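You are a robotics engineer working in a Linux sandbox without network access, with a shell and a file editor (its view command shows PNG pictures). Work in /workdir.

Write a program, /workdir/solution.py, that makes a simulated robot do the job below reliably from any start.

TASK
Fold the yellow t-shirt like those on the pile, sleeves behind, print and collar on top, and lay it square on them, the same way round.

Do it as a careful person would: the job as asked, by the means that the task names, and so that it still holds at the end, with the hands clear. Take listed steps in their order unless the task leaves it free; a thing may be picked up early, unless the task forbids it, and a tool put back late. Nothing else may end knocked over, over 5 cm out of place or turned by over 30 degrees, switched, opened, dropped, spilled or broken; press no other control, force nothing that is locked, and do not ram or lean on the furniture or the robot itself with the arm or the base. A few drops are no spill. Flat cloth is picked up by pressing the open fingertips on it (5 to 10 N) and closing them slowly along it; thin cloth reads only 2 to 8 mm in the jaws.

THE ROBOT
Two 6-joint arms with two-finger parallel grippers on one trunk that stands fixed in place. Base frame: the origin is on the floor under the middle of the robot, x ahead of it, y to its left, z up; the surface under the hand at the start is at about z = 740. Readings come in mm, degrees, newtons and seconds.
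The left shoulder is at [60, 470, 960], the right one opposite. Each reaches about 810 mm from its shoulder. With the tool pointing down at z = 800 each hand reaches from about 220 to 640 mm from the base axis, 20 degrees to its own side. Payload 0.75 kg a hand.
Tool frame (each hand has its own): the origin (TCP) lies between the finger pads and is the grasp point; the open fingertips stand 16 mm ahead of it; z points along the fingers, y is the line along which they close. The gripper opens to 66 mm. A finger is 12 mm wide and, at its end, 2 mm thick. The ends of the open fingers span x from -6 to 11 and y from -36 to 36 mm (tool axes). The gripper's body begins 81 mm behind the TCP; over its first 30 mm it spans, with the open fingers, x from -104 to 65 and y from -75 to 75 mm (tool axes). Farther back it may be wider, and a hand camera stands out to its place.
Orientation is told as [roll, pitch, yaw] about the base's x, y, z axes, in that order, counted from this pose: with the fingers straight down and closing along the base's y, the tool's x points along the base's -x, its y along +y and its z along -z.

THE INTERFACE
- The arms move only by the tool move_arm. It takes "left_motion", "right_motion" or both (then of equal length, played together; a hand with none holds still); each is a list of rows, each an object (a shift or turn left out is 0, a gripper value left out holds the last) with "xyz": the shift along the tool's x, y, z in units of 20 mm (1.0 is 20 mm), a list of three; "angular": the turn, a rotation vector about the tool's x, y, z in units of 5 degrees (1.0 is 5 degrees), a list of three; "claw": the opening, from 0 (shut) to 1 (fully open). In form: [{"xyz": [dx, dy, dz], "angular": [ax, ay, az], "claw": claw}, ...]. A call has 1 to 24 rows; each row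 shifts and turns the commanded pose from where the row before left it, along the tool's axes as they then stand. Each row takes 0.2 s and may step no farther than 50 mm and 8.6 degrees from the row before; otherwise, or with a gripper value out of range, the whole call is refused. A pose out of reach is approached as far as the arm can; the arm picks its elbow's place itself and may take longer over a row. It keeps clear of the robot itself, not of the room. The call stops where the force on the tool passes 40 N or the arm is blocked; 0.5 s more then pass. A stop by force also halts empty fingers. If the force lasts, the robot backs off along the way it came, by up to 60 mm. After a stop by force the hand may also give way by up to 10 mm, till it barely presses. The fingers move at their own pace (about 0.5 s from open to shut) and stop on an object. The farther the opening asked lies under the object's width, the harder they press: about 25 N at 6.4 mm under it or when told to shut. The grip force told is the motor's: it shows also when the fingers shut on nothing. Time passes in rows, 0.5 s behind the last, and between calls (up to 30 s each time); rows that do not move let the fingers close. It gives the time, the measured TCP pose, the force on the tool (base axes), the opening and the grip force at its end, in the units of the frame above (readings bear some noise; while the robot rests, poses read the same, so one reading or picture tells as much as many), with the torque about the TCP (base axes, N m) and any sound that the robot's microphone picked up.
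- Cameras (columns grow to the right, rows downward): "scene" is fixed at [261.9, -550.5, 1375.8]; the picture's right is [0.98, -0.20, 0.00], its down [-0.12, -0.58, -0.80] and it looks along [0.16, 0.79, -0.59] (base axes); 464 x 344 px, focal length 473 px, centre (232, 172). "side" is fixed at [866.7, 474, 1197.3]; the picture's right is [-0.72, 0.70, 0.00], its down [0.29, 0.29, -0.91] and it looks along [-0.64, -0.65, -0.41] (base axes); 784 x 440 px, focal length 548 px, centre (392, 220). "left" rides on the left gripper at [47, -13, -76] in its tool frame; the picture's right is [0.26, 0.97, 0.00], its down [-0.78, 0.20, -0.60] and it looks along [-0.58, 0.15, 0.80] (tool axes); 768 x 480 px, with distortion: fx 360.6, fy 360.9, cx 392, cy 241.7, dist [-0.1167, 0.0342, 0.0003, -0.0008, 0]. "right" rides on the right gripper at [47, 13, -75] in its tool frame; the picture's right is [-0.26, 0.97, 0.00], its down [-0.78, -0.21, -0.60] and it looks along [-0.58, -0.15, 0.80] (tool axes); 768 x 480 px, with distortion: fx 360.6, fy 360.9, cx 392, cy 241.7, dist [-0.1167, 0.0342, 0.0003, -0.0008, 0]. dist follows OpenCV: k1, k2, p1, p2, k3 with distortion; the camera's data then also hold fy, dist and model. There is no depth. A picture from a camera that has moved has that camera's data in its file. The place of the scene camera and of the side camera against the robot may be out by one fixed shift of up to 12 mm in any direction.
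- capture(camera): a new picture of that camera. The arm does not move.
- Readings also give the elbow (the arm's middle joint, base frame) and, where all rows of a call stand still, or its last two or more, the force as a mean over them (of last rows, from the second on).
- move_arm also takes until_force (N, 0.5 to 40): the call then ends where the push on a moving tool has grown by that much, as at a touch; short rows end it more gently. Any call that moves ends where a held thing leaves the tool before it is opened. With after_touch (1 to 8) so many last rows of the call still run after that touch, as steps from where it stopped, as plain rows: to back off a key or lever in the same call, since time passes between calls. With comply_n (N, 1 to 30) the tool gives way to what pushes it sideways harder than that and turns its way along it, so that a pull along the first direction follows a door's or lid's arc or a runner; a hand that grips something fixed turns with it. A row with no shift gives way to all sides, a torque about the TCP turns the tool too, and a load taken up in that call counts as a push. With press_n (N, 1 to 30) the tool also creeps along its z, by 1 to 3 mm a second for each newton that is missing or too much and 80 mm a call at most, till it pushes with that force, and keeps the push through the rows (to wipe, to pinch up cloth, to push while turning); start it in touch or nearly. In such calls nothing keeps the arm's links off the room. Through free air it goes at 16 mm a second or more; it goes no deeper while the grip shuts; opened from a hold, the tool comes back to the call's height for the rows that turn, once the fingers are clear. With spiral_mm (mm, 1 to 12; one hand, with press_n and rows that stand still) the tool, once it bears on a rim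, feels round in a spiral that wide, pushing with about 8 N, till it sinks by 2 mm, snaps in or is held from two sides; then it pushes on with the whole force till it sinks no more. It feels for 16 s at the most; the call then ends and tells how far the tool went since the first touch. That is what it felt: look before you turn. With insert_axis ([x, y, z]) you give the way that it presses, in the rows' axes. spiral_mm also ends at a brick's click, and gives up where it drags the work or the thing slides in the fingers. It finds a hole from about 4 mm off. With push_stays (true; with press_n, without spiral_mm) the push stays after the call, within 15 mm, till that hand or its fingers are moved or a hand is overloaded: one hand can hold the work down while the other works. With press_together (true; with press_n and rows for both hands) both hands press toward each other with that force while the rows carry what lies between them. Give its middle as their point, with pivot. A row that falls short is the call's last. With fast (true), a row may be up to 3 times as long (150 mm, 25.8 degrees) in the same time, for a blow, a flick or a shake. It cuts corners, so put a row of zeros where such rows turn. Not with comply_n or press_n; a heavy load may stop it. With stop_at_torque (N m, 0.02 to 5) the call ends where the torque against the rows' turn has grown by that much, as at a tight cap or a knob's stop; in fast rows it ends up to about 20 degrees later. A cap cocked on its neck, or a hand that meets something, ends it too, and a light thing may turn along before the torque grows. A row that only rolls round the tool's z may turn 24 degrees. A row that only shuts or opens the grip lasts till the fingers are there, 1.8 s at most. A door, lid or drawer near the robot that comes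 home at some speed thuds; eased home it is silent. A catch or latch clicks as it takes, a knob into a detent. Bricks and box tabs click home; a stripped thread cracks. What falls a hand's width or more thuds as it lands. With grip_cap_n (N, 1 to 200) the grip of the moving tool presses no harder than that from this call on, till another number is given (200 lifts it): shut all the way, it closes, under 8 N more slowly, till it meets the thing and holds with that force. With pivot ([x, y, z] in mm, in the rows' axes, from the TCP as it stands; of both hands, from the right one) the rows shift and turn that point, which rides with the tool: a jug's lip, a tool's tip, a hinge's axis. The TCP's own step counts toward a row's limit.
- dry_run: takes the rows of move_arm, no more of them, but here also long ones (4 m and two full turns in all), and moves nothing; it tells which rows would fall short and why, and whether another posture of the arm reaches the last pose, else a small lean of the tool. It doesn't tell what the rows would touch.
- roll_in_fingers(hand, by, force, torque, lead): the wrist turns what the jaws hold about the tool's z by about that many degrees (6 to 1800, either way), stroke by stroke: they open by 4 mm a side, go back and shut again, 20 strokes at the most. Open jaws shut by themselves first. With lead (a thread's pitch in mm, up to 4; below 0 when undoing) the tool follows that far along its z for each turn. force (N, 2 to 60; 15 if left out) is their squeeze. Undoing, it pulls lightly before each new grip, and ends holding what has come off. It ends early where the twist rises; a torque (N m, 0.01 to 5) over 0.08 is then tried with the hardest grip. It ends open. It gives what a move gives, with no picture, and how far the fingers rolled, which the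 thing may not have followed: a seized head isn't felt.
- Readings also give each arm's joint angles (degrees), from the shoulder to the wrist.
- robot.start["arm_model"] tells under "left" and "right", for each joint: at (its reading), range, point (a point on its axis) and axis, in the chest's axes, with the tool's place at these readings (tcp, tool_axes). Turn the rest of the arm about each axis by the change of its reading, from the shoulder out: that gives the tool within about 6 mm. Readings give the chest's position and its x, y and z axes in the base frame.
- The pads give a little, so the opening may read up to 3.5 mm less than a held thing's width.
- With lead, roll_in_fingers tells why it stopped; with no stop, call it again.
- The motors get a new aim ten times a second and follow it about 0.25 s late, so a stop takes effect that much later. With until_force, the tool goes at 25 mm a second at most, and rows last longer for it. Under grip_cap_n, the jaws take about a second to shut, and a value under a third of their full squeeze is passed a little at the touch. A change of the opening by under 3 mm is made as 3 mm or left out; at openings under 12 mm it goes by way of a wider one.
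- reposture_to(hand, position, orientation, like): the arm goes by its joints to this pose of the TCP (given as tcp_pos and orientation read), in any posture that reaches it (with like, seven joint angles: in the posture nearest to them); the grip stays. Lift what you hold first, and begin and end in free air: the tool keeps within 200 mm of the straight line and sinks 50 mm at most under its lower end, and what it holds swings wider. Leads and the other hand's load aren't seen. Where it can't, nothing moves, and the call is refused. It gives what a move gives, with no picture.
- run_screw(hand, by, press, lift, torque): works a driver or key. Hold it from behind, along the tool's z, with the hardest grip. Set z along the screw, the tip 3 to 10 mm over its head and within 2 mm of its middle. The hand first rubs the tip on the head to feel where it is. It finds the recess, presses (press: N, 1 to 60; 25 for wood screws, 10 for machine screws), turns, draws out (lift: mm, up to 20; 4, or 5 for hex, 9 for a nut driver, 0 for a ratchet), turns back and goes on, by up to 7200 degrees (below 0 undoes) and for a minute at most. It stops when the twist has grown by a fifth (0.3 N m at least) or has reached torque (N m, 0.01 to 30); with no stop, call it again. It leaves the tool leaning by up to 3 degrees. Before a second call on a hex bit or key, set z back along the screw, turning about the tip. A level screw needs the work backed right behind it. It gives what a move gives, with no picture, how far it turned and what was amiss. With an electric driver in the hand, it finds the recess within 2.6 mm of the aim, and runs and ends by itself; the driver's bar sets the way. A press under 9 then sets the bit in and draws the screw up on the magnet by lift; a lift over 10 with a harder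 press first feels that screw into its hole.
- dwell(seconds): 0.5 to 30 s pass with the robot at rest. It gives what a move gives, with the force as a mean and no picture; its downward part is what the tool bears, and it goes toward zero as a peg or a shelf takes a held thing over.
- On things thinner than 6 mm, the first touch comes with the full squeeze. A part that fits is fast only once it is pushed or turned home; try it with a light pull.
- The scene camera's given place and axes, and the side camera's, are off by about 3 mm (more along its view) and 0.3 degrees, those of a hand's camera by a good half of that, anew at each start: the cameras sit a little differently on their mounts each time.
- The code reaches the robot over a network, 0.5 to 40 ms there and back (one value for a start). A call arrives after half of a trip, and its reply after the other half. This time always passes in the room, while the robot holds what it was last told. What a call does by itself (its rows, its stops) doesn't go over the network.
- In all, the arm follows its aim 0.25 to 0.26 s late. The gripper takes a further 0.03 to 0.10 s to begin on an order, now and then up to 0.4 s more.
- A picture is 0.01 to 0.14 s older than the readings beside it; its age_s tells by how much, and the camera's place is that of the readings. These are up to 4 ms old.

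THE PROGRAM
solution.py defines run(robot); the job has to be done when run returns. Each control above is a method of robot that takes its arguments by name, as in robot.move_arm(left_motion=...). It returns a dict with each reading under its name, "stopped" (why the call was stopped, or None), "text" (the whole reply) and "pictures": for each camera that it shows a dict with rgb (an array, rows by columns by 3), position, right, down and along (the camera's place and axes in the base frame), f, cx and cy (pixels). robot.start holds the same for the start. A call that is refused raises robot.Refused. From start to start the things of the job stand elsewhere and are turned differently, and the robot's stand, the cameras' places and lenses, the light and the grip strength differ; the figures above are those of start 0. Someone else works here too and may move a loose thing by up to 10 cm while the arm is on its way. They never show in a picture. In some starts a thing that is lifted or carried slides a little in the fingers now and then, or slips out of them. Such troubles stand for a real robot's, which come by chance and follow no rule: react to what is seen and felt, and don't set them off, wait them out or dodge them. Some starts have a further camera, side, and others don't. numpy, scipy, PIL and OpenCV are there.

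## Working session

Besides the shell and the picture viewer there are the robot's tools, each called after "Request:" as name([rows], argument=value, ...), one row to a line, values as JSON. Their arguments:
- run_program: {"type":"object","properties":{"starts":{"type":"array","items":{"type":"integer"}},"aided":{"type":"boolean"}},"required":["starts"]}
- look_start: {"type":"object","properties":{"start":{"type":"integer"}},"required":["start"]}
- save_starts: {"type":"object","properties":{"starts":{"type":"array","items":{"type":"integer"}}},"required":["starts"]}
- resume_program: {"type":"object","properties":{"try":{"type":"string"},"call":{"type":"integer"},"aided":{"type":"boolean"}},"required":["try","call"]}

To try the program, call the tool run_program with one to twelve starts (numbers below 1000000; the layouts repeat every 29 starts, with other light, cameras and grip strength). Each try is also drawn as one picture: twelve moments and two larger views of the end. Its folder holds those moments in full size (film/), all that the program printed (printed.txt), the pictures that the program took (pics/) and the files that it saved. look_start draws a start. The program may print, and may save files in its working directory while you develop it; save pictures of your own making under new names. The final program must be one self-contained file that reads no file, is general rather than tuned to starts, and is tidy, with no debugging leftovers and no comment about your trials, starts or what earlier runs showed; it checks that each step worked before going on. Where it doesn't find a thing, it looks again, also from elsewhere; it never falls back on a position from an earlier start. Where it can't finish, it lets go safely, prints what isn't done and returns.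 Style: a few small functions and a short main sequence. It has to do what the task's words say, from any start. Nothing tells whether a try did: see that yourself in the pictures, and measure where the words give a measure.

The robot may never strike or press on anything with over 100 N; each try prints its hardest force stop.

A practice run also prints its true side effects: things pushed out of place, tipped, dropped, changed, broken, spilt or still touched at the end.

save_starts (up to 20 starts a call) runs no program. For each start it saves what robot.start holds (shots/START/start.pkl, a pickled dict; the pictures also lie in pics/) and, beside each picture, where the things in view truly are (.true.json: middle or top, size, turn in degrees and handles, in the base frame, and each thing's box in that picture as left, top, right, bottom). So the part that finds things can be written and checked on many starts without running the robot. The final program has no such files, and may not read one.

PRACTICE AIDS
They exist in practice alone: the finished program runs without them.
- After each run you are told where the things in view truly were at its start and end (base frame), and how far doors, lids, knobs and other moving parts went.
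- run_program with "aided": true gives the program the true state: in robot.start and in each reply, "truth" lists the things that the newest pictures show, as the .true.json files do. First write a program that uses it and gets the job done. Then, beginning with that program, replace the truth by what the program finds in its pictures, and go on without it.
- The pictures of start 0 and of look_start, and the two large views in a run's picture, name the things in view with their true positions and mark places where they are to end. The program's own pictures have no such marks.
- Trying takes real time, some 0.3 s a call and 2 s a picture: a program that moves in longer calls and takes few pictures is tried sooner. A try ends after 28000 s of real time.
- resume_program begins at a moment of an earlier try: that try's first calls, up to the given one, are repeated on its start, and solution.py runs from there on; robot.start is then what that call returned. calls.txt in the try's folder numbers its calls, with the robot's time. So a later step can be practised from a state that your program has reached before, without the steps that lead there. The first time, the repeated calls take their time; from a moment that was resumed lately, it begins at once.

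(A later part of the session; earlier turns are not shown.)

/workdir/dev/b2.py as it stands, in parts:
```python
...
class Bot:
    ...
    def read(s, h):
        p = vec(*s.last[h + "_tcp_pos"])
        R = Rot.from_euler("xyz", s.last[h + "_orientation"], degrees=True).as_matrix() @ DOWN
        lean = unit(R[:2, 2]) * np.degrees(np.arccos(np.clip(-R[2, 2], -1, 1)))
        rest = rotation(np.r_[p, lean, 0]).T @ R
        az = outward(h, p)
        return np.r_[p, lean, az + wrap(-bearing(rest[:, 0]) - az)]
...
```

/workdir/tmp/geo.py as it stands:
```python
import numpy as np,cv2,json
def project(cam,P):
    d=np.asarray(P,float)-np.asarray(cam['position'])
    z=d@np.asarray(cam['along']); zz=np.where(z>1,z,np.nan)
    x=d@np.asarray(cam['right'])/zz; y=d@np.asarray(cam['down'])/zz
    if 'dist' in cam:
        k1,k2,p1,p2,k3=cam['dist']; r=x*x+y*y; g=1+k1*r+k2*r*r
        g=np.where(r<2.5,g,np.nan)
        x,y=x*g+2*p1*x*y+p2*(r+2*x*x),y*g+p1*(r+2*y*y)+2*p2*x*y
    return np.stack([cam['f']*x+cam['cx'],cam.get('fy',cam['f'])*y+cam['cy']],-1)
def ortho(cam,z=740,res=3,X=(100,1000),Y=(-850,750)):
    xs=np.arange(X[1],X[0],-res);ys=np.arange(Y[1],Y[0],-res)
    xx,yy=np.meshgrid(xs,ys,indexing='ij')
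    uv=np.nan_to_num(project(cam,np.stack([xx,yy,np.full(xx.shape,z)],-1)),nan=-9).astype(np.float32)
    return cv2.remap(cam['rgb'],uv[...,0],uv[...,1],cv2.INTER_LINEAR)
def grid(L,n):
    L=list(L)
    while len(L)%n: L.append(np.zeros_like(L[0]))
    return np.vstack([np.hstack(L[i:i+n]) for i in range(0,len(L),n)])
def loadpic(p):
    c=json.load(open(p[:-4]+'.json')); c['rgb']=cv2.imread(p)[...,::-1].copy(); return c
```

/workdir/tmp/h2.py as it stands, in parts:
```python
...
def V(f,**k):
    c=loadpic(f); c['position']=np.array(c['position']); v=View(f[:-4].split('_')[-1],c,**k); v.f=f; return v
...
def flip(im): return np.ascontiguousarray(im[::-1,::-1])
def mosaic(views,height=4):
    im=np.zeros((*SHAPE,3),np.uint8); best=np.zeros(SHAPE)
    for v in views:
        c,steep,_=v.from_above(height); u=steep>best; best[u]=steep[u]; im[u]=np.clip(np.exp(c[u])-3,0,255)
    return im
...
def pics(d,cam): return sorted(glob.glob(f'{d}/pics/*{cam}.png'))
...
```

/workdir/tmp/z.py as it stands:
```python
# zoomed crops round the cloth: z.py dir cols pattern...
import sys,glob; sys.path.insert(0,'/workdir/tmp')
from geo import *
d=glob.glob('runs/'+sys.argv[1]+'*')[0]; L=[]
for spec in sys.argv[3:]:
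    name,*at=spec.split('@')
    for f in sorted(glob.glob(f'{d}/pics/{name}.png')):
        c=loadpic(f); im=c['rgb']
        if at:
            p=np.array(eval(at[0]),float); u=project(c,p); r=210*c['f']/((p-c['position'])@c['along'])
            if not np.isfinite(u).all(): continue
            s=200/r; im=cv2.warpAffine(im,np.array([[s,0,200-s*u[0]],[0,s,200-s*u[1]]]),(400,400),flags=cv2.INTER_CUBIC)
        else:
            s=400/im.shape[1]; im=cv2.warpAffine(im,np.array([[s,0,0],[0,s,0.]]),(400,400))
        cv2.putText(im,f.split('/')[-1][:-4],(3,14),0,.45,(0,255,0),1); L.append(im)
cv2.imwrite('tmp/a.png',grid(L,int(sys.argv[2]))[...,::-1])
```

```bash
cd /workdir && sed -n 56,86p runs/027_start19/calls.txt | cut -c1-70 | tr '\n' ';'; ls runs/027_start19/pics | grep png | tr '\n' ' '; python3 tmp/z.py 027_start19 4 '060_left@430,300,745' '072_left@432,111,755' '073_scene@432,111,755' '082_left@424,235,755' '083*@424,235,755' '084_scene@424,235,755' '093_scene@421,18,755' '101_right@515,-41,755' '102_scene@515,-41,755' '111_right@578,-320,790' '119_right@578,-320,790'
```

```text
56 100.6 s move_arm;57 101.5 s move_arm;58 102.9 s move_arm;59 104.5 s move_arm;60 104.5 s capture;61 104.5 s capture;62 106.1 s capture;63 108.7 s move_arm;64 109.7 s move_arm;65 110.9 s move_arm;66 112.6 s move_arm;67 115.4 s move_arm;68 118.1 s move_arm;69 119.1 s move_arm;70 120.2 s move_arm;71 122.6 s move_arm;72 122.6 s capture;73 123.4 s capture;74 126.0 s move_arm;75 127.0 s move_arm;76 128.0 s move_arm;77 129.9 s move_arm;78 134.7 s move_arm;79 135.6 s move_arm;80 137.0 s move_arm;81 139.4 s move_arm;82 139.5 s capture;83 139.5 s capture;84 141.4 s capture;85 143.7 s move_arm;86 144.7 s move_arm;000_left.png 000_right.png 000_scene.png 000_side.png 002_left.png 003_right.png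 006_left.png 007_right.png 008_scene.png 019_right.png 032_left.png 033_scene.png 046_left.png 047_right.png 048_scene.png 060_left.png 061_right.png 062_scene.png 073_left.png 074_right.png 075_scene.png 087_left.png 088_scene.png 099_right.png 100_left.png 101_scene.png 109_right.png 110_left.png 111_scene.png 119_right.png 120_left.png 121_scene.png 131_right.png 132_scene.png 139_right.png 140_scene.png 
```

View /workdir/tmp/a.png

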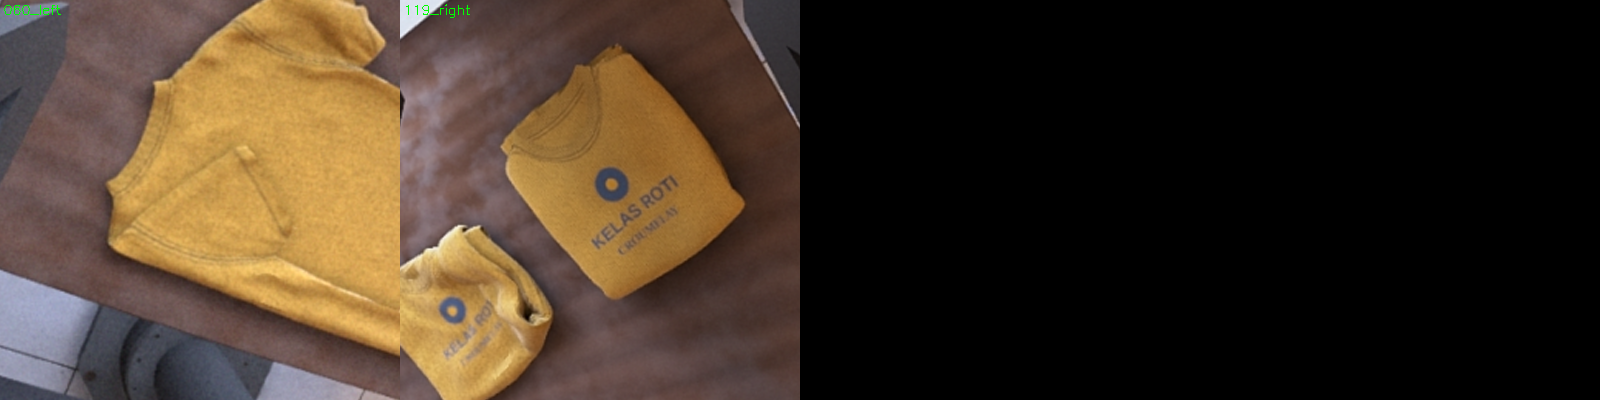

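```bash
cd /workdir && python3 tmp/z.py 027_start19 4 '073_left@430,300,745' '087_left@432,111,755' '088_scene@432,111,755' '100_left@424,235,755' '101_scene@424,235,755' '110_left@421,18,755' '119_right@515,-41,755' '131_right@578,-320,790'; grep -A26 " strip " runs/027_start19/log.txt | cut -c1-140
```

```text
104s #62 strip (432+157j) 88.6 (469.9 215.2 7.1)
109s #63   . left 8 [513. -60. 849.  10. -43. -76.] err [-2. -0. -6.] F [-10.   9.   2.] w 43.9
109s #63   . right 8 [342. -68. 849.   1.  35.  89.] err [ 4. -1.  4.] F [1. 0. 3.] w 44.6
110s #64   . left 2 [513. -60. 787.  10. -43. -76.] err [ 0. -2.  0.] F [-1.  1.  2.] w 43.9
110s #64   . right 2 [342. -68. 787.   1.  35.  89.] err [4. 2. 7.] F [1. 1. 3.] w 44.6
111s #65   . left 3 [513. -58. 756.  10. -43. -76.] err [ 0. -4.  8.] F [-8.  7.  7.] w 43.9
111s #65   . right 3 [337. -71. 750.   1.  35.  89.] err [7. 4. 9.] F [2. 0. 3.] w 44.6
113s #66   . left 1 [513. -58. 756.  10. -43. -76.] err [ 1. -5.  8.] F [-5.  5.  7.] w 4.3
113s #66   . right 1 [337. -71. 750.   1.  35.  89.] err [6. 4. 8.] F [1. 0. 2.] w 4.3
115s #67   . left 10 [ 517.  -55. 1055.   15.  -51.  -91.] err [ -1.  -4. -24.] F [ 11. -11.   0.] w 4.3
115s #67   . right 10 [ 338.  -51. 1035.    1.   25.   89.] err [  6.  -4. -14.] F [ 2.  1. -4.] w 4.3
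118s #68   . left 11 [522. 141. 830.  -1. -55. -91.] err [-1. -0. -7.] F [ 4. -1. -1.] w 4.3
118s #68   . right 11 [343. 145. 830.   1.  40.  89.] err [ 4. -3. -2.] F [ -6. -11.   2.] w 4.3
119s #69   . left 1 [522. 141. 830.  -1. -55. -91.] err [-2. -1. -7.] F [ 6. -1. -2.] w 40.3
119s #69   . right 1 [343. 145. 830.   1.  40.  89.] err [ 3. -2. -2.] F [-4. -8.  3.] w 40.3
120s #70   . left 3 [522. 156. 900.  -1. -55. -91.] err [ -4.  -3. -16.] F [ 2. -1. -4.] w 40.3
120s #70   . right 3 [343. 160. 900.   1.  40.  89.] err [  2.  -4. -17.] F [-1. -4. -3.] w 40.3
120s #70 STEP turn_over
123s #71   . left 9 [ 430.  305. 1260.   33.  -15. -184.] err [ 6. -1. -8.] F [ 0.  0. -3.] w 66.0
123s #71   . right 9 [ 440. -515. 1260.   36.   -4.  153.] err [ 4. -7. -6.] F [-5.  1. -7.] w 66.0
123s #73 LOOK 8 turn_over fix [[-1.86, -2.36, 1.4, -0.26, 0.72, -1.08], [-0.06, -0.01, -0.12, 0.3, 1.01, -1.44]]
123s #73   truth {'centre': [439.0, 104.0, 754.0], 'corners': [[324.0, 13.0, 742.0], [545.0, 7.0, 754.0], [540.0, 212.0, 748.0], [344.0, 217
123s #73 bundle (432+111j) 88.5 (235.8 225.2 8.2)
126s #74   . left 9 [434.   3. 846.   3.  -1.  -2.] err [ 1.  5. -4.] F [-7. 10.  0.] w 45.9
127s #75   . left 2 [434.   3. 784.   2.  -0.  -2.] err [ 1.  4. -1.] F [-8. 10.  1.] w 45.9
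128s #76   . left 2 [432.  -1. 754.   3.  -1.  -2.] err [7. 2. 5.] F [ 5. -6. 10.] w 46.5
130s #77   . left 1 [432.  -1. 754.   3.  -1.  -2.] err [9. 2. 6.] F [-7. 10.  7.] w 6.3
```

View /workdir/tmp/a.png

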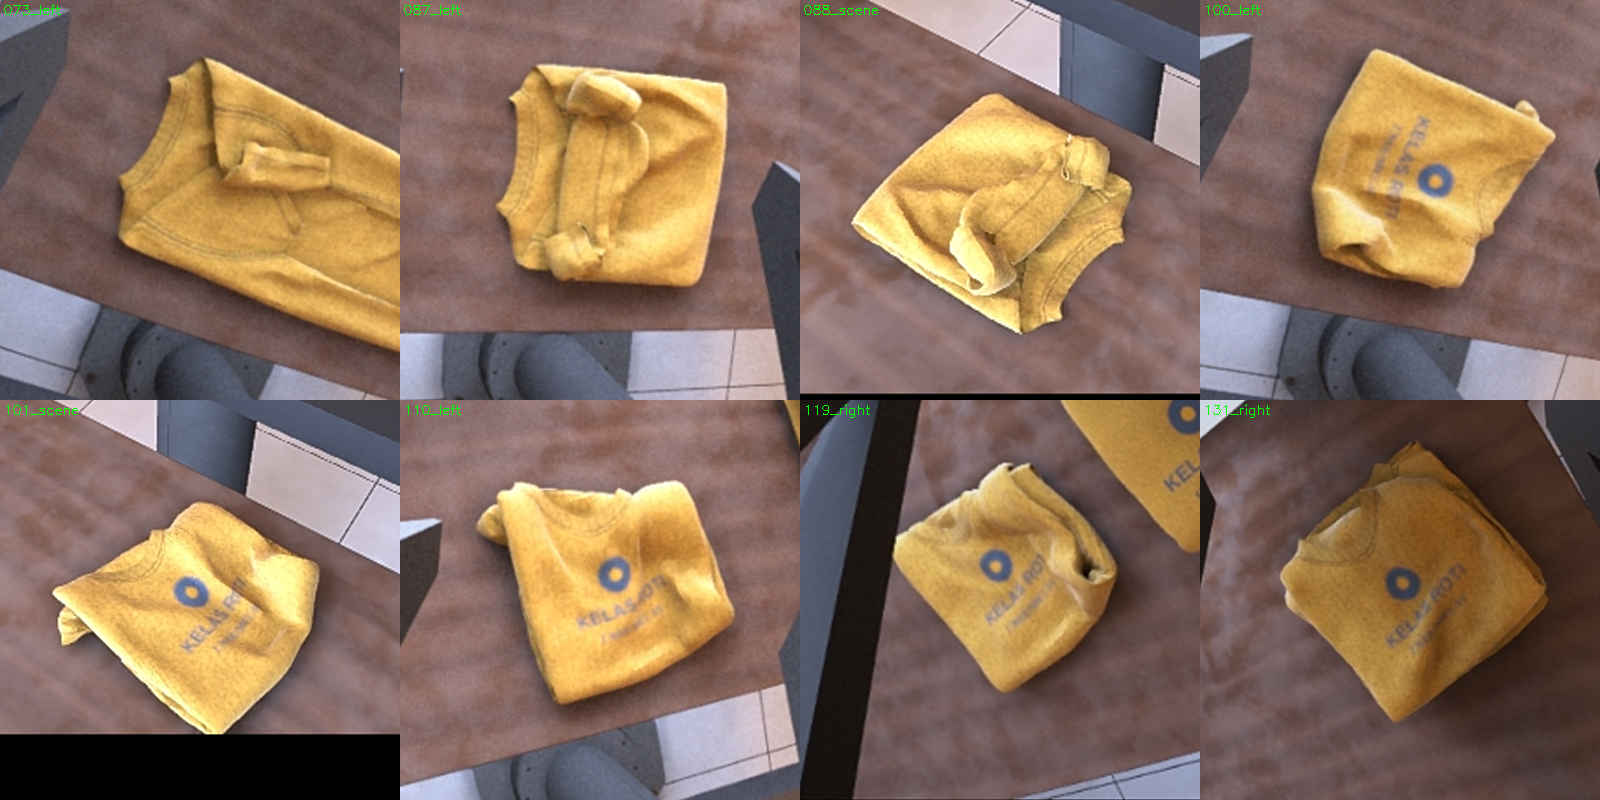

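```bash
cd /workdir && cat > tmp/t4.py <<'E'
exec(open('/workdir/tmp/h2.py').read())
L=[]
for d in ['009_start24','009_start11','009_start14','009_start6','009_start28','009_start7','010_start24','011_start24','012_start28']:
    s=d; d='runs/'+d; F=pics(d,'left')
    for k in (5,6):
        if k>=len(F): L.append(np.zeros((250,320,3),np.uint8)); continue
        f=F[k]; g=[r for r in pics(d,'right') if r>f][:1]
        im=flip(mosaic([V(f)]+[V(x) for x in g if k==5])[(200-120)//2:(700-120)//2,(-170+780)//2:(470+780)//2]); cv2.putText(im,f'{s}:{k}',(3,12),0,.45,(0,255,0)); L.append(im)
cv2.imwrite('tmp/a.png',grid(L,6)[...,::-1])
E
python3 tmp/t4.py; sed -n '/^def half_fold/,/^def run/p' runs/025_start24/solution.py | cut -c1-200;  sed -n '/^def run/,$p' runs/025_start24/solution.py | cut -c1-240
```

```text
def half_fold(b):
    N, F, _, _ = corners(b)
    P = dict(left=low(F[0] - 15, F[1] + 5, -90, 44), right=low(N[0] + 17, N[1] + 14, 90, 35))
    take(b, P, 44)
    def at(y, z, tl, tr): return dict(left=np.r_[P['left'][0] + 5, y, TABLE + z + (z > 200) * 20, 0, -tl, -90], right=np.r_[P['right'][0] - 5, y, TABLE + z, 0, tr, 90])
    W = [at(-45, 150, 42, 25), at(-45, 295, 42, 10)]
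    b.go(**{h: [w[h] for w in W] for h in HANDS}, step=35)
    b.snap('scene', 'side')
    yc = min(190, b.truth['neck'][1] + 10 - 32)
    log('yc', yc)
    W = [at(yc - 200, 200, 42, 15), at(yc - 100, 130, 45, 35), at(yc - 40, 75, 45, 45), at(yc, 40, 45, 45)]
    b.go(**{h: [w[h] for w in W] for h in HANDS}, step=35)
    b.snap('scene', 'side')
    let_go(b, HANDS)
    survey(b)

def run(robot):
def run(robot):
    b = begin(robot, left=view('left', 450, 300), right=view('right', 430, -130, 1240))
    see = lambda: b.snap('scene')
    N, F, _, _ = corners(b)
    P = dict(left=low(F[0] - 14, F[1] + 3, -90, 44), right=low(N[0] + 16, N[1] + 10, 90, 35))
    b.swift(**{h: up(p, 90) for h, p in P.items()}, claw=44 / 66)
    b.go(**{h: up(p, 25) for h, p in P.items()}, step=30)
    b.go(**{h: up(p, -6 if h == 'left' else -10) for h, p in P.items()}, step=18)
    b.grip(P, 0, grip_cap_n=25)
    def at(y, z, tl, tr): return dict(left=np.r_[P['left'][0] + 4, y, TABLE + z + (z > 200) * 20, 0, -tl, -90], right=np.r_[P['right'][0] - 4, y, TABLE + z, 0, tr, 90])
    W = [at(-45, 150, 42, 25), at(-45, 295, 42, 10)]
    b.go(**{h: [w[h] for w in W] for h in HANDS}, step=35)
    see()
    yc = min(190, b.truth['neck'][1] + 10 - 55)
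    log('yc', yc)
    W = [at(yc - 180, 210, 42, 15), at(yc - 90, 150, 50, 35), at(yc, 90, 55, 40)]
    b.go(**{h: [w[h] for w in W] for h in HANDS}, step=35)
    see()
    b.grip(HANDS, .6)
    see()
    b.go(**at(yc + 15, 160, 55, 40), step=25)
    survey(b)
```

View /workdir/tmp/a.png

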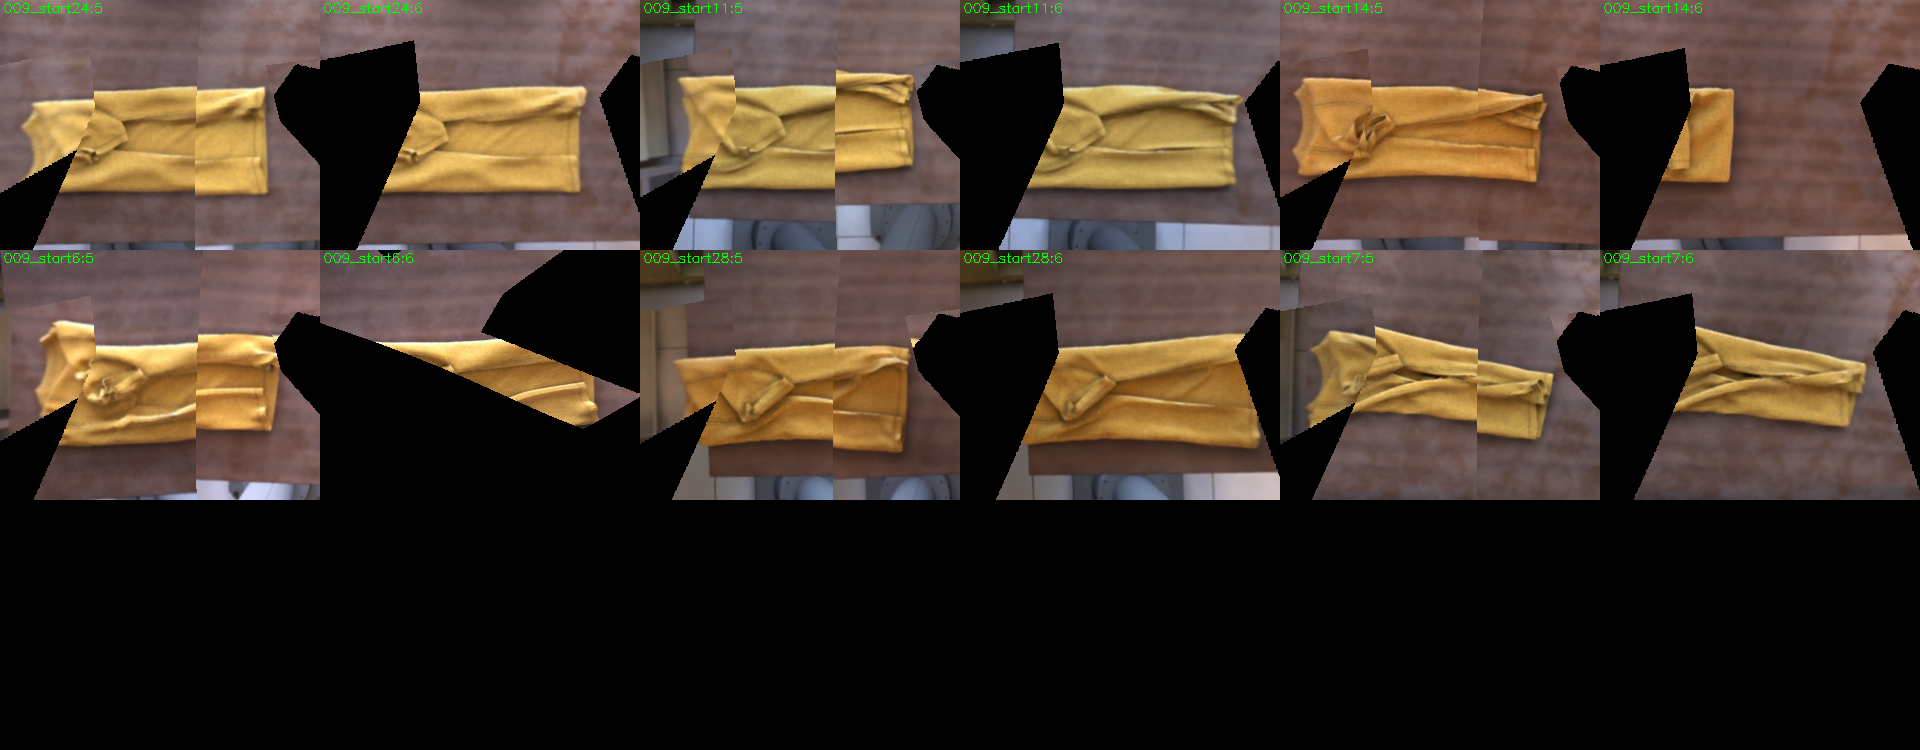

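```bash
cd /workdir && ls runs/009_start14/pics | grep png | tail -32 | tr '\n' ' '; python3 tmp/z.py 009_start14 5 '08[3-9]_s*@440,230,755' '09[0-7]_s*@440,230,755'; grep -B1 -A8 "pinch left" runs/009_start14/log.txt | tail -22 | cut -c1-150
```

```text
050_side.png 051_left.png 052_right.png 059_scene.png 060_side.png 062_scene.png 063_side.png 067_scene.png 068_side.png 069_left.png 070_right.png 076_scene.png 077_side.png 081_scene.png 082_side.png 083_left.png 084_right.png 091_scene.png 092_side.png 096_scene.png 097_side.png 098_left.png 099_right.png 106_scene.png 107_side.png 109_scene.png 110_side.png 112_scene.png 113_side.png 117_scene.png 118_side.png 119_right.png --
frame (416+418j) -89 [-7.+3.j  4.-9.j  3.+5.j]
pinch left [644.2 293.6] 0.6616096675990946 close 15.0
pinch right [568.8 -43.3] 0.6616096675990946 close -20.0
[move_arm real 3.3 t=77.7] stop=None []
    left 7 cmd [667. 309. 849.   9. -33. -74.] err [ -9.   5. -13.  -1.   1.  -0.] F [-12.5, 1.5, -0.2] w 51.7 0.1
    right 7 cmd [590. -62. 849.  13.  38.  71.] err [ -8.  -9. -12.  -1.  -2.   0.] F [-9.8, -5.7, 0.9] w 52.0 0.1
[move_arm real 11.7 t=79.5] stop=None []
    left 6 cmd [667. 309. 753.   9. -33. -74.] err [-3.  2.  2. -0.  0.  1.] F [-12.2, 1.7, 11.5] w 52.0 0.7
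    right 6 cmd [590. -62. 753.  13.  38.  71.] err [-2. -3.  6.  0.  0. -1.] F [-8.2, -4.7, 13.3] w 52.2 0.6
[move_arm real 36.6 t=81.8] stop=None []
--
[capture] ('scene', 'side', 'left', 'right') {'centre': [435.0, 190.0, 749.0], 'corners': [[336.0, 394.0, 754.0], [339.0, -58.0, 752.0], [508.0, -63.0
pinch left [421.5 -29. ] -89.3383903324009 close 0.0
[move_arm real 4.2 t=91.8] stop=None []
    left 9 cmd [413. -55. 849.  32.   0.   1.] err [ -5.   9. -15.  -1.   2.  -1.] F [-6.6, 11.1, 0.3] w 52.0 0.1
[move_arm real 10.9 t=93.5] stop=None []
    left 6 cmd [413. -55. 753.  32.   0.   1.] err [ 1.  3.  8.  1.  0. -1.] F [-4.7, 7.5, 16.7] w 52.5 0.9
[move_arm real 28.6 t=95.8] stop=None []
    left 1 cmd [413. -55. 753.  32.   0.   1.] err [ 5.  3.  7.  1.  0. -0.] F [-3.5, 6.9, 15.7] w 3.8 25.8
[move_arm real 11.7 t=96.7] stop=None []
    left 2 cmd [413. -55. 799.  32.   0.   1.] err [ -2.  12. -30.  -1.   3.  -0.] F [5.9, -13.5, -4.1] w 3.7 25.6
```

View /workdir/tmp/a.png

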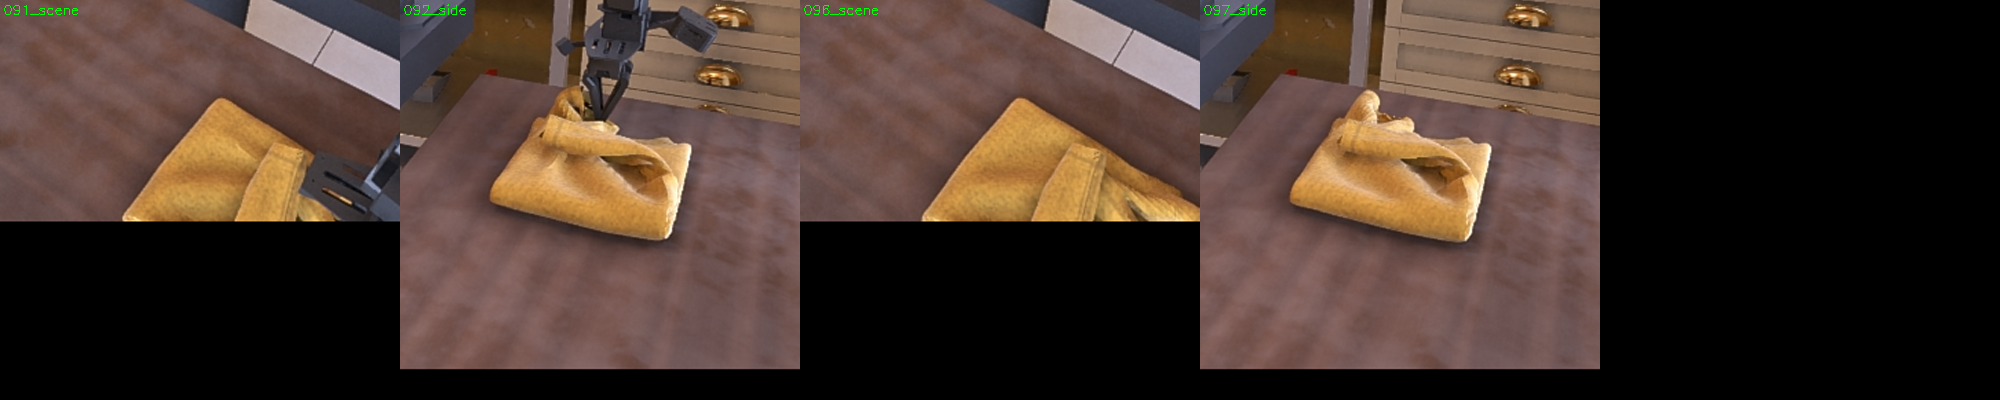

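```bash
cd /workdir && grep -h -B3 '!!' runs/027_start{1,25}/log.txt | grep -v LOOK | head -14 | cut -c1-210; grep -h -B2 -A2 '!!' runs/027_start17/log.txt | head -5 | cut -c1-200; python3 - <<'E'
import pickle,json,glob
m=pickle.load(open('/workdir/shots/0/start.pkl','rb'))['arm_model']['left']
for j in (m['joints'] if isinstance(m,dict) and 'joints' in m else [m]): print(j)
E
cat tmp/lay.py | head -20; python3 tmp/lay.py | cut -c1-120; for s in 0 2 11 17 19 22 23 1 16 25; do echo -n "$s: "; grep -E "\. right [23] " runs/027_start$s/log.txt | head -1 | cut -c1-60; done
```

```text
28s #16   . right 1 [418.  16. 752.   0.   4.  90.] err [ 1.  6. 11.] F [-2. -2.  8.] w 3.0
33s #17   . left 19 [ 660.  489. 1085.   27.    0.  -90.] err [ -1. -20.  -1.] F [-6. -5. -2.] w 4.2
33s #17   . right 19 [ 660.  -59. 1085.   54.   30.   90.] err [-11.  18.  -3.] F [1. 4. 3.] w 3.0
37s #18 !! None ['left hand out of reach, approached as far as the arm can: row 12 (row 12: joint 6 at its end (1 is at the shoulder); short by 44.0 mm and 0.0 degrees)']
37s #18   . left 13 [374. 476. 826.  29.  -2. -92.] err [0. 0. 0.] F [ 5. -6. -2.] w 4.2
37s #18   . right 13 [341. -50. 804.  30.   2.  91.] err [0. 0. 0.] F [1. 6. 2.] w 3.0
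38s #19 !! None ['left hand out of reach, approached as far as the arm can: row 1 (row 1: joint 6 at its end (1 is at the shoulder); short by 44.0 mm and 1.0 degrees)']
--
39s #20   . right 1 [326. -53. 785.  30.   1.  90.] err [ 2. -9. -5.] F [-0. -1.  2.] w 49.8
40s #21   . right 4 [318. -53. 883.  30.   1.  90.] err [  3. -16. -19.] F [-1. -1. -3.] w 49.8
42s #22   . right 5 [ 430. -200. 1260.   29.   21.  196.] err [ 7. -2. -5.] F [-6. -4. -7.] w 65.8
42s #23 !! None ["left hand out of reach, approached as far as the arm can: row 1 (row 1: the arm can't take that pose from this posture; short by 28.0 mm and 7.0 degrees)"]
42s #23   . left 24 [374. 485. 826.  30.  -1. -91.] err [0. 0. 0.] F [ 6.  1. -3.] w 4.2
43s #24 !! None ["left hand out of reach, approached as far as the arm can: row 1 (row 1: the arm can't take that pose from this posture; short by 35.0 mm and 7.0 degrees)"]
38s #22   . left 12 [312. 346. 764.  30.   0. -90.] err [  5. -15.   7.] F [  2. -11.   1.] w 4.0
38s #22   . right 12 [ 312. -170.  764.   30.    0.   90.] err [-3. 23. 10.] F [ 2. 11.  1.] w 5.3
40s #23 !! None ["left hand out of reach, approached as far as the arm can: row 1 (row 1: the arm can't take that pose from this posture; short by 0.0 mm and 4.0 degrees)"]
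40s #23   . left 1 [314. 322. 771.  30.  -3. -94.] err [0. 0. 0.] F [ 1. -1. -0.] w 66.0
42s #24   . left 4 [306. 323. 869.  30.  -3. -94.] err [ -4.  29. -12.] F [ 0.  2. -4.] w 66.0
{'at': [53.1, 22.71, 0.0, 74.06, 0.0, 84.66, 52.82], 'range': [[-175.0, 175.0], [-104.0, 70.0], [0.0, 0.0], [2.0, 178.0], [-175.0, 175.0], [-105.0, 126.0], [-175.0, 175.0]], 'point': [[60.0, 470.0, -48.0], [60.0, 470.0, 0.0], [60.0, 470.0, 0.0], [162.5, 333.5, 253.8], [281.8, 174.6, 230.2], [341.4, 95.2, 218.4], [339.8, 97.3, 113.7]], 'axis': [[0.0, 0.0, -1.0], [0.7997, 0.6004, 0.0], [0.0, 0.0, 0.0], [0.7997, 0.6004, 0.0], [-0.5962, 0.7941, 0.1179], [0.7997, 0.6004, -0.0001], [0.015, -0.0199, 0.9997]], 'slides': [False, False, False, False, False, False, False], 'tcp': [338.5, 99.2, 18.7], 'tool_axes': [[-0.9999, 0.0039, 0.0143], [0.0042, 0.9998, 0.0198], [-0.0142, 0.0199, -0.9997]]}
import json,glob,numpy as np
for s in range(29):
    T={}
    for f in glob.glob(f'shots/{s}/pics/*.true.json'):
        for t in json.load(open(f))['things']:
            T['heap' if 'own_corners' in t else ('top' if t['centre'][2]>760 else 'low')]=t
    h=T.get('heap'); p=T.get('top'); l=T.get('low'); o=f'{s:2d}'
    if h: d=np.array(h['own_corners'][2][:2])-h['centre'][:2]; o+=f" heap {h['centre'][:2]} S {d} {np.degrees(np.arctan2(d[1],d[0])):.0f}"
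    if p:
        a=np.radians(p['yaw']+90); e=np.array([np.cos(a),np.sin(a)]); n=np.array([-e[1],e[0]]); c=np.array(p['centre'][:2])
        o+=f" pile {c} th {p['yaw']+90:.0f} size {p['size']} near-left {(c-122*e+107*n).round()} far-left {(c+122*e+107*n).round()} stage {(c+275*n).round()}"
        if l: o+=f" low {np.array(l['centre'][:2])-c} {l['yaw']-p['yaw']}"
    print(o)
 0 heap [474.0, 209.0] S [  -5. -106.] -93
 1 heap [458.0, 349.0] S [-38. -99.] -111 pile [ 492. -262.] th 32 size [215.0, 244.0, 21.0] near-left [ 332. -236.] far
 2 heap [356.0, 196.0] S [ -25. -103.] -104
 3 heap [432.0, 243.0] S [ -29. -102.] -106 pile [ 426. -431.] th 22 size [215.0, 244.0, 21.0] near-left [ 273. -377.] f
 4 heap [354.0, 169.0] S [-52. -92.] -119 pile [ 437. -351.] th -7 size [215.0, 244.0, 21.0] near-left [ 329. -230.] far
 5 heap [359.0, 240.0] S [-51. -93.] -119 pile [ 460. -322.] th 11 size [215.0, 244.0, 21.0] near-left [ 320. -240.] far
 6 heap [409.0, 224.0] S [ -28. -102.] -105 pile [ 537. -403.] th 16 size [215.0, 244.0, 21.0] near-left [ 390. -334.] f
 7 heap [391.0, 174.0] S [-38. -99.] -111 pile [ 431. -416.] th -12 size [215.0, 244.0, 21.0] near-left [ 334. -286.] fa
 8 heap [380.0, 260.0] S [ -26. -103.] -104 pile [ 411. -285.] th 2 size [215.0, 244.0, 21.0] near-left [ 285. -182.] fa
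 9 heap [440.0, 193.0] S [-55. -90.] -121 pile [ 513. -432.] th -20 size [215.0, 244.0, 21.0] near-left [ 435. -290.] fa
10 heap [444.0, 265.0] S [-43. -96.] -114 pile [ 405. -290.] th -8 size [215.0, 244.0, 21.0] near-left [ 299. -167.] far
11 heap [463.0, 129.0] S [-60. -88.] -124 pile [ 473. -420.] th -14 size [215.0, 244.0, 21.0] near-left [ 381. -287.] fa
12 heap [345.0, 160.0] S [  -9. -106.] -95 pile [ 402. -358.] th -9 size [215.0, 244.0, 21.0] near-left [ 298. -233.] fa
13 heap [409.0, 281.0] S [   4. -105.] -88 pile [ 409. -280.] th -19 size [215.0, 244.0, 21.0] near-left [ 328. -139.] f
14 heap [389.0, 265.0] S [-59. -88.] -124 pile [ 397. -355.] th -5 size [215.0, 244.0, 21.0] near-left [ 285. -238.] far
15 heap [422.0, 261.0] S [-52. -92.] -119 pile [ 519. -358.] th 2 size [215.0, 244.0, 21.0] near-left [ 393. -255.] far-
16 heap [349.0, 348.0] S [ -37. -100.] -110 pile [ 408. -287.] th 17 size [215.0, 244.0, 21.0] near-left [ 260. -220.] f
17 heap [371.0, 198.0] S [ -15. -104.] -98
18 heap [478.0, 199.0] S [-43. -96.] -114 pile [ 463. -450.] th -27 size [215.0, 244.0, 21.0] near-left [ 403. -299.] fa
19 heap [471.0, 334.0] S [ -20. -104.] -101 pile [ 583. -320.] th 12 size [215.0, 244.0, 21.0] near-left [ 441. -241.] f
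20 heap [376.0, 212.0] S [ -33. -100.] -108 pile [ 385. -280.] th 12 size [215.0, 244.0, 21.0] near-left [ 243. -201.] f
21 heap [461.0, 219.0] S [-72. -79.] -132 pile [ 441. -382.] th -13 size [215.0, 244.0, 21.0] near-left [ 346. -250.] fa
22 heap [419.0, 172.0] S [ -16. -105.] -99 pile [ 416. -482.] th 30 size [215.0, 244.0, 21.0] near-left [ 257. -450.] fa
23 heap [435.0, 185.0] S [-54. -91.] -121
24 heap [466.0, 291.0] S [ -18. -104.] -100 pile [ 432. -327.] th 15 size [215.0, 244.0, 21.0] near-left [ 286. -255.] f
25 heap [323.0, 320.0] S [-42. -97.] -113 pile [ 390. -218.] th -7 size [215.0, 244.0, 21.0] near-left [282. -97.] far-l
26 heap [385.0, 163.0] S [-65. -83.] -128 pile [ 409. -447.] th 20 size [215.0, 244.0, 21.0] near-left [ 258. -388.] far
27 heap [439.0, 126.0] S [-51. -93.] -119 pile [ 439. -492.] th 20 size [215.0, 244.0, 21.0] near-left [ 288. -433.] far
28 heap [499.0, 162.0] S [   4. -106.] -88 pile [ 549. -396.] th 25 size [215.0, 244.0, 21.0] near-left [ 393. -351.] fa
0: 7s #4   . right 3 [ 574. -647. 1260.   43.  -15.  141.] err 
2: 6s #4   . right 2 [ 462. -640. 1260.   33.  -14.  137.] err 
11: 28s #18   . right 2 [437.  -1. 785.   0.   3.  90.] err [ 1.
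17: 6s #4   . right 2 [ 429. -648. 1260.   32.  -16.  134.] err 
19: 6s #4   . right 2 [ 577. -496. 1260.   41.   -2.  157.] err 
22: 6s #4   . right 2 [ 421. -611. 1260.   34.  -13.  139.] err 
23: 8s #8   . right 2 [ 480. -635. 1260.   34.  -13.  139.] err 
1: 25s #14   . right 2 [418.  16. 785.   0.   4.  90.] err [-0.
16: 24s #14   . right 2 [373.  25. 784.   0.   0.  90.] err [2. 
25: 29s #18   . right 2 [429.  23. 785.   0.   8.  90.] err [  9
```

```bash
cd /workdir && cat tmp/fake2.py | cut -c1-220
```

```text
import sys,pickle,numpy as np,os,cv2
os.makedirs('/workdir/tmp/f',exist_ok=True); os.chdir('/workdir/tmp/f'); sys.path.insert(0,'/workdir')
from scipy.spatial.transform import Rotation as Rot
import solution as S
C=pickle.load(open('../cuts.pkl','rb')); ST=int(sys.argv[1]); PILE=S.Frame(complex(sys.argv[2]),S.heading(float(sys.argv[3])))
P0=S.Frame(435-327j,S.heading(13))
CAM={'left':([47,-13,-76],[.26,.97,0],[-.78,.2,-.6],[-.58,.15,.8]),'right':([47,13,-75],[-.26,.97,0],[-.78,-.21,-.6],[-.58,-.15,.8])}
rng=np.random.default_rng(0); n=lambda s:(lambda a:a/a.std())(S.blur(rng.normal(size=S.SHAPE),s))
WOOD=np.dstack([125+5*n(2),98+0*n(2),95+4*n(2)])*(1+.06*n(3))[...,None]
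WOOD[(S.GRID.imag>480)|(S.GRID.real<200)]=(120,120,130)
def layer(cut,src=None,dst=None):
    im=np.dstack([cut[0],cut[1]*255]).astype(np.float32)
    if src:
        z=(src.world(dst.local(S.GRID))-S.CORNER)/S.CELL; im=cv2.remap(im,z.imag.astype(np.float32),z.real.astype(np.float32),1)
    return im
state=dict(bundle=S.Frame(410+225j,S.heading(-85)),n=0)
nd=S.nudge
def nudge(arms,hand,place,shift,turn,top=0):
    nd(arms,hand,place,shift,turn,top); b=state['bundle']; state['bundle']=S.Frame(b.origin+.95*shift,b.axis*S.heading(turn-4*np.sign(turn)))
S.nudge=nudge
def world():
    st=S._S.get('step'); L=[(0,np.dstack([WOOD,np.full(S.SHAPE,255)]).astype(np.float32)),(38,layer(C['pile'],P0,PILE))]
    if st in(None,'locate_pile'): L.append((4,layer(C[ST,0])))
    elif st=='spread': L.append((4,layer((np.zeros((*S.SHAPE,3))+(200,160,70),abs(S.GRID.real-420)<(S.GRID.imag-0).clip(max=100)*.4))))
    elif st=='lay_out': L.append((4,layer(C[ST,1])))
    elif st=='fold_near_side': L.append((4,layer(C[ST,2 if R.grips<5 else 3])))
    elif st=='fold_hem': L.append((4,layer(C[ST,4])))
    elif st=='turn_over': L.append((4,layer(C['down'])))
    elif st=='bring_beside_pile': L.append((6,layer(C['pile'],P0,state['bundle'])))
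    elif st=='square_up':
        if not state['n']: state.update(n=1,bundle=S.Frame(PILE.world(6+12j),PILE.axis*S.heading(6)))
        L.append((50,layer(C['pile'],P0,state['bundle'])))
    return L
def render(p):
    h,w=p['rgb'].shape[:2]; uv=np.stack(np.meshgrid(np.arange(w),np.arange(h)),-1).astype(np.float32)
    K=np.array([[p['f'],0,p['cx']],[0,p.get('fy',p['f']),p['cy']],[0,0,1.]])
    u=cv2.undistortPoints(uv.reshape(-1,1,2),K,np.array(p.get('dist',[0]*5),float)).reshape(h,w,2)
    d=u[...,:1]*p['right']+u[...,1:]*p['down']+p['along']; out=np.zeros((h,w,3))+110
    for z,im in world():
        q=(S.flat(np.array(p['position']))+S.flat(d)*(740+z-p['position'][2])/np.minimum(d[...,2],-.01)-S.CORNER)/S.CELL
        r=cv2.remap(im,q.imag.astype(np.float32),q.real.astype(np.float32),1); a=r[...,3:]/255; out=out*(1-a)+r[...,:3]*a
    return dict(p,rgb=out.clip(0,255).astype(np.uint8))
class R:
    Refused=RuntimeError; grips=0
    def __init__(s):
        s.start=pickle.load(open(f'/workdir/shots/{ST}/start.pkl','rb')); s.t=0; s.w={h:66 for h in S.HANDS}
        s.p={h:np.array(s.start[h+'_tcp_pos'],float) for h in S.HANDS}
        s.R={h:Rot.from_euler('xyz',s.start[h+'_orientation'],degrees=True).as_matrix()@S.DOWN for h in S.HANDS}
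        s.start['pictures']={k:render(v) for k,v in s.start['pictures'].items()}
    def rep(s):
        d=dict(t=round(s.t,1),stopped=None,text='')
        for h in S.HANDS:
            d.update({h+'_tcp_pos':list(s.p[h]),h+'_orientation':list(Rot.from_matrix(s.R[h]@S.DOWN).as_euler('xyz',degrees=True)),h+'_force':0,h+'_gripper_width':s.w[h] or 4,h+'_gripper_force':0 if s.w[h] else 25})
        return d
    def move_arm(s,fast=False,**k):
        if 'grip_cap_n' in k: R.grips+=1; s.t+=1
        N=[len(k[h+'_motion']) for h in S.HANDS if h+'_motion' in k]; assert len(set(N))==1 and N[0]<=24
        for i in range(N[0]):
            for h in S.HANDS:
                if h+'_motion' not in k: continue
                r=k[h+'_motion'][i]; x=np.array(r.get('xyz',[0,0,0]))*20;a=np.array(r.get('angular',[0,0,0]))*5
                assert np.linalg.norm(x)<=(150 if fast else 50) and np.linalg.norm(a)<=(25.8 if fast else 8.6),(x,a)
                s.p[h]=s.p[h]+s.R[h]@x; s.R[h]=s.R[h]@Rot.from_rotvec(a,degrees=True).as_matrix()
                if 'claw' in r: assert 0<=r['claw']<=1; s.w[h]=r['claw']*66
                q=S.Arms.measured(type('B',(),{'reply':s.rep()}),h); sl=S.slack(h,q[:3],q[3:5])[0]
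                B=s.p[h]+np.array([[x,y,z] for x in(-104,65) for y in(-75,75) for z in(-81,-111)])@s.R[h].T
                if sl<-4 or abs(q[5]-S.outward(h,S.flat(q)))>170 or ((B[:,0]<178)&(B[:,2]<860)).any() or B[:,2].min()<735: S.note('  !! path',h,q,sl,B.min(0))
            a,b=[s.p[h]+np.outer([0,-95,-200],s.R[h][:,2]) for h in S.HANDS]
            if np.linalg.norm(a[1:,None]-b[1:],axis=2).min()<175: S.note('  !! close',a[0],b[0],np.linalg.norm(a[1:,None]-b[1:],axis=2).min())
        s.t+=.5+.2*N[0]
        return s.rep()
    def capture(s,camera):
        p=s.start['pictures'][camera]
        if camera in CAM:
            o,r,d,a=[s.R[camera]@np.array(x,float) for x in CAM[camera]]; U,_,W=np.linalg.svd([r,d,a]); r,d,a=U@W; p=dict(p,position=s.p[camera]+o,right=r,down=d,along=a)
        return dict(s.rep(),pictures={camera:render(p)})
S.run(R())
```

```bash
cd /workdir && for s in 0 2 11 17 19 22 23 1 16 25; do echo -n "$s: "; awk '/STEP spread/{f=1} f&&/\. left 1[0-9] \[ ?(312|3[0-9][0-9])\./&&/-9[0-9]\.\]/{l=$0; getline r; print l; print r; f=0}' runs/027_start$s/log.txt | sed 's/^.*\. \(left\|right\) [0-9]* //; s/  */ /g' | tr '\n' '|' | cut -c1-420; echo; done; for s in 24 11 14 6 28 10 18 7 21 5 9 3; do grep -E "^    (left|right) 1[0-9] cmd \[ ?290\." runs/009_start$s/log.txt | head -2 | sed 's/^ *\(left\|right\) [0-9]* cmd//; s/  */ /g' | awk '{printf "%s ", $0}' | sed 's/\[ *290. / /g; s/775[^]]*\]//g' | cut -c1-170; done
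```

```text
0: [312. 364. 764. 30. 0. -90.] err [ 6. -11. 7.] F [ 2. -5. 2.] w 4.2|[ 312. -170. 764. 30. 0. 90.] err [ 2. 12. 9.] F [0. 6. 2.] w 5.1|

2: [312. 376. 764. 30. 0. -90.] err [ 5. -31. 7.] F [ 2. -16. 2.] w 4.2|[ 312. -170. 764. 30. 0. 90.] err [-4. 28. 15.] F [ 2. 17. 1.] w 7.0|[312. 385. 764. 30. 0. -90.] err [ 6. -7. 4.] F [ 2. -2. 2.] w 3.4|[ 312. -170. 764. 30. 0. 90.] err [4. 8. 8.] F [0. 3. 3.] w 3.4|[312. 380. 764. 30. 0. -90.] err [ 2. -7. 4.] F [ 3. -2. 3.] w 3.4|[ 312. -170. 764. 30. 0. 90.] err [ 3. 10. 6.] F [1. 4. 4.] w 3.4|

11: [312. 385. 764. 30. 0. -90.] err [ 6. -11. 5.] F [ 3. -5. 2.] w 3.7|[ 312. -170. 764. 30. 0. 90.] err [ 2. 11. 8.] F [-1. 6. 3.] w 3.7|[312. 385. 764. 30. 0. -90.] err [ 8. -24. 8.] F [ 4. -16. 2.] w 2.6|[ 312. -170. 764. 30. 0. 90.] err [-4. 29. 12.] F [ 1. 18. 1.] w 4.0|

17: [312. 346. 764. 30. 0. -90.] err [ 5. -15. 7.] F [ 2. -11. 1.] w 4.0|[ 312. -170. 764. 30. 0. 90.] err [-3. 23. 10.] F [ 2. 11. 1.] w 5.3|[312. 385. 764. 30. 0. -90.] err [ 5. 13. -0.] F [ 3. -9. 4.] w 2.2|[ 312. -170. 764. 30. 0. 90.] err [-4. 24. 12.] F [ 2. 13. 2.] w 3.7|

19: [312. 397. 764. 30. 0. -90.] err [ 10. -29. 8.] F [ 1. -18. 1.] w 3.3|[ 312. -143. 764. 30. 0. 90.] err [-8. 35. 19.] F [ 2. 21. 1.] w 8.6|

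22: [312. 348. 764. 30. 0. -90.] err [ 6. -24. 11.] F [ 3. -16. 1.] w 4.8|[ 312. -170. 764. 30. 0. 90.] err [-2. 31. 16.] F [ 3. 20. 2.] w 6.9|[312. 256. 764. 30. 0. -90.] err [ 4. -16. 11.] F [ 3. -8. 2.] w 4.8|[ 312. -170. 764. 30. 0. 90.] err [ 3. 15. 8.] F [-0. 9. 2.] w 4.5|[312. 358. 764. 30. 0. -90.] err [ 9. -16. 9.] F [ 3. -9. 4.] w 4.8|[ 312. -170. 764. 30. 0. 90.] err [ 0. 16. 8.] F [ 2. 10. 2.] w 5.7|

23: [312. 238. 764. 30. 0. -90.] err [ 7. -8. 8.] F [ 1. -6. 2.] w 3.3|[ 312. -170. 764. 30. 0. 90.] err [ 5. 10. 10.] F [1. 6. 2.] w 6.0|

1: [374. 476. 826. 29. -2. -92.] err [0. 0. 0.] F [ 5. -6. -2.] w 4.2|[341. -50. 804. 30. 2. 91.] err [0. 0. 0.] F [1. 6. 2.] w 3.0|[376. 482. 826. 29. -2. -93.] err [0. 0. 0.] F [ 3. -8. -1.] w 3.8|[342. -56. 795. 30. 0. 90.] err [0. 0. 0.] F [1. 6. 2.] w 4.5|[379. 489. 829. 29. -0. -91.] err [0. 0. 0.] F [ 5. -3. -2.] w 3.2|[373. -69. 813. 29. -2. 89.] err [0. 0. 0.] F [ 4. 8. -2.] w 2.8|

16: [381. 433. 831. 30. -1. -90.] err [0. 0. 0.] F [ 4. -4. -2.] w 3.8|[370. -92. 825. 30. 1. 91.] err [0. 0. 0.] F [ 3. 8. -2.] w 4.2|[379. 448. 831. 30. -1. -91.] err [0. 0. 0.] F [ 2. -6. 1.] w 3.3|[365. -94. 817. 30. 0. 91.] err [0. 0. 0.] F [ 3. 13. -2.] w 5.3|[375. 442. 832. 30. -2. -92.] err [0. 0. 0.] F [ 4. -9. 1.] w 4.7|[364. -96. 821. 30. 0. 91.] err [0. 0. 0.] F [ 3. 16. -1.] w 3.5|

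25: [379. 487. 829. 30. -1. -92.] err [0. 0. 0.] F [ 5. -5. -2.] w 3.8|[351. -45. 785. 32. -0. 91.] err [0. 0. 0.] F [2. 5. 2.] w 3.5|[374. 499. 827. 29. -1. -92.] err [0. 0. 0.] F [ 5. -5. -3.] w 3.0|[340. -43. 793. 30. -0. 90.] err [0. 0. 0.] F [2. 5. 2.] w 5.8|

  433.  err [17. -9. 14. 0. -1. 0.] F [0.8, -2.9, -0.4] w 4.0 26.1   -127.  err [2. 8. 8. 0. 2. 0.] F [0.8, 5.1, 2.8] w 3.2 33.1 
  360.  err [ 6. -10. 5. 1. -2. 0.] F [1.0, -2.9, 1.4] w 3.8 22.8   -200.  err [4. 8. 6. 1. 1. 1.] F [1.1, 4.1, 2.2] w 2.3 23.2 
  405.  err [ 5. -17. 4. 0. -3. -1.] F [1.1, -10.1, -1.2] w 3.8 23.2   -155.  err [-1. 22. 13. 1. 4. 1.] F [1.5, 13.7, 2.3] w 5.3 27.4 
  360.  err [ 7. -9. 4. 1. -2. 0.] F [1.9, -2.6, 1.4] w 4.2 25.9   -200.  err [3. 9. 7. 1. 1. 0.] F [1.1, 3.3, 2.8] w 3.3 27.9 
  364.  err [ 4. -17. 9. 1. -3. -1.] F [1.7, -8.5, 0.8] w 4.2 22.1   -196.  err [ 4. 12. 8. 2. 3. 1.] F [2.3, 11.4, 2.6] w 3.4 32.4 
  470.  err [ 20. -14. 16. -0. -1. -2.] F [1.3, -8.6, 3.7] w 3.6 25.5   -90.  err [-3. 26. 15. 1. 4. 2.] F [2.2, 16.0, 2.3] w 4.7 24.7 
  360.  err [ 6. -17. 8. 1. -2. -0.] F [1.2, -7.0, -0.3] w 3.5 32.1   -200.  err [ 3. 16. 9. 1. 3. 1.] F [2.1, 8.7, 1.7] w 4.8 28.5 
  360.  err [ 5. -13. 9. 1. -3. -0.] F [0.1, -6.7, 0.5] w 3.5 30.2   -200.  err [ 4. 14. 13. 1. 2. 1.] F [0.9, 9.3, 2.4] w 2.8 30.1 
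  378.  err [ 5. -16. 4. 1. -3. -1.] F [0.7, -6.4, -1.0] w 4.0 33.2   -182.  err [ 2. 20. 11. 1. 3. 1.] F [1.6, 10.7, 2.0] w 2.6 32.7 
  438.  err [ 20. -19. 18. 1. -3. -2.] F [-0.5, -13.9, 1.3] w 3.6 24.9   -122.  err [-2. 26. 13. 1. 5. 2.] F [1.3, 18.8, 2.0] w 4.0 30.9 
  360.  err [ 4. -14. 2. 1. -3. -0.] F [2.5, -6.4, 0.8] w 3.4 33.1   -200.  err [ 3. 15. 7. 1. 2. 1.] F [2.1, 9.3, 2.1] w 3.6 32.4 
  360.  err [ 8. -23. 8. 1. -3. -1.] F [1.2, -12.4, -0.4] w 3.9 31.3   -200.  err [ 2. 24. 13. 1. 4. 1.] F [2.8, 14.5, 1.6] w 5.0 23.5 
```

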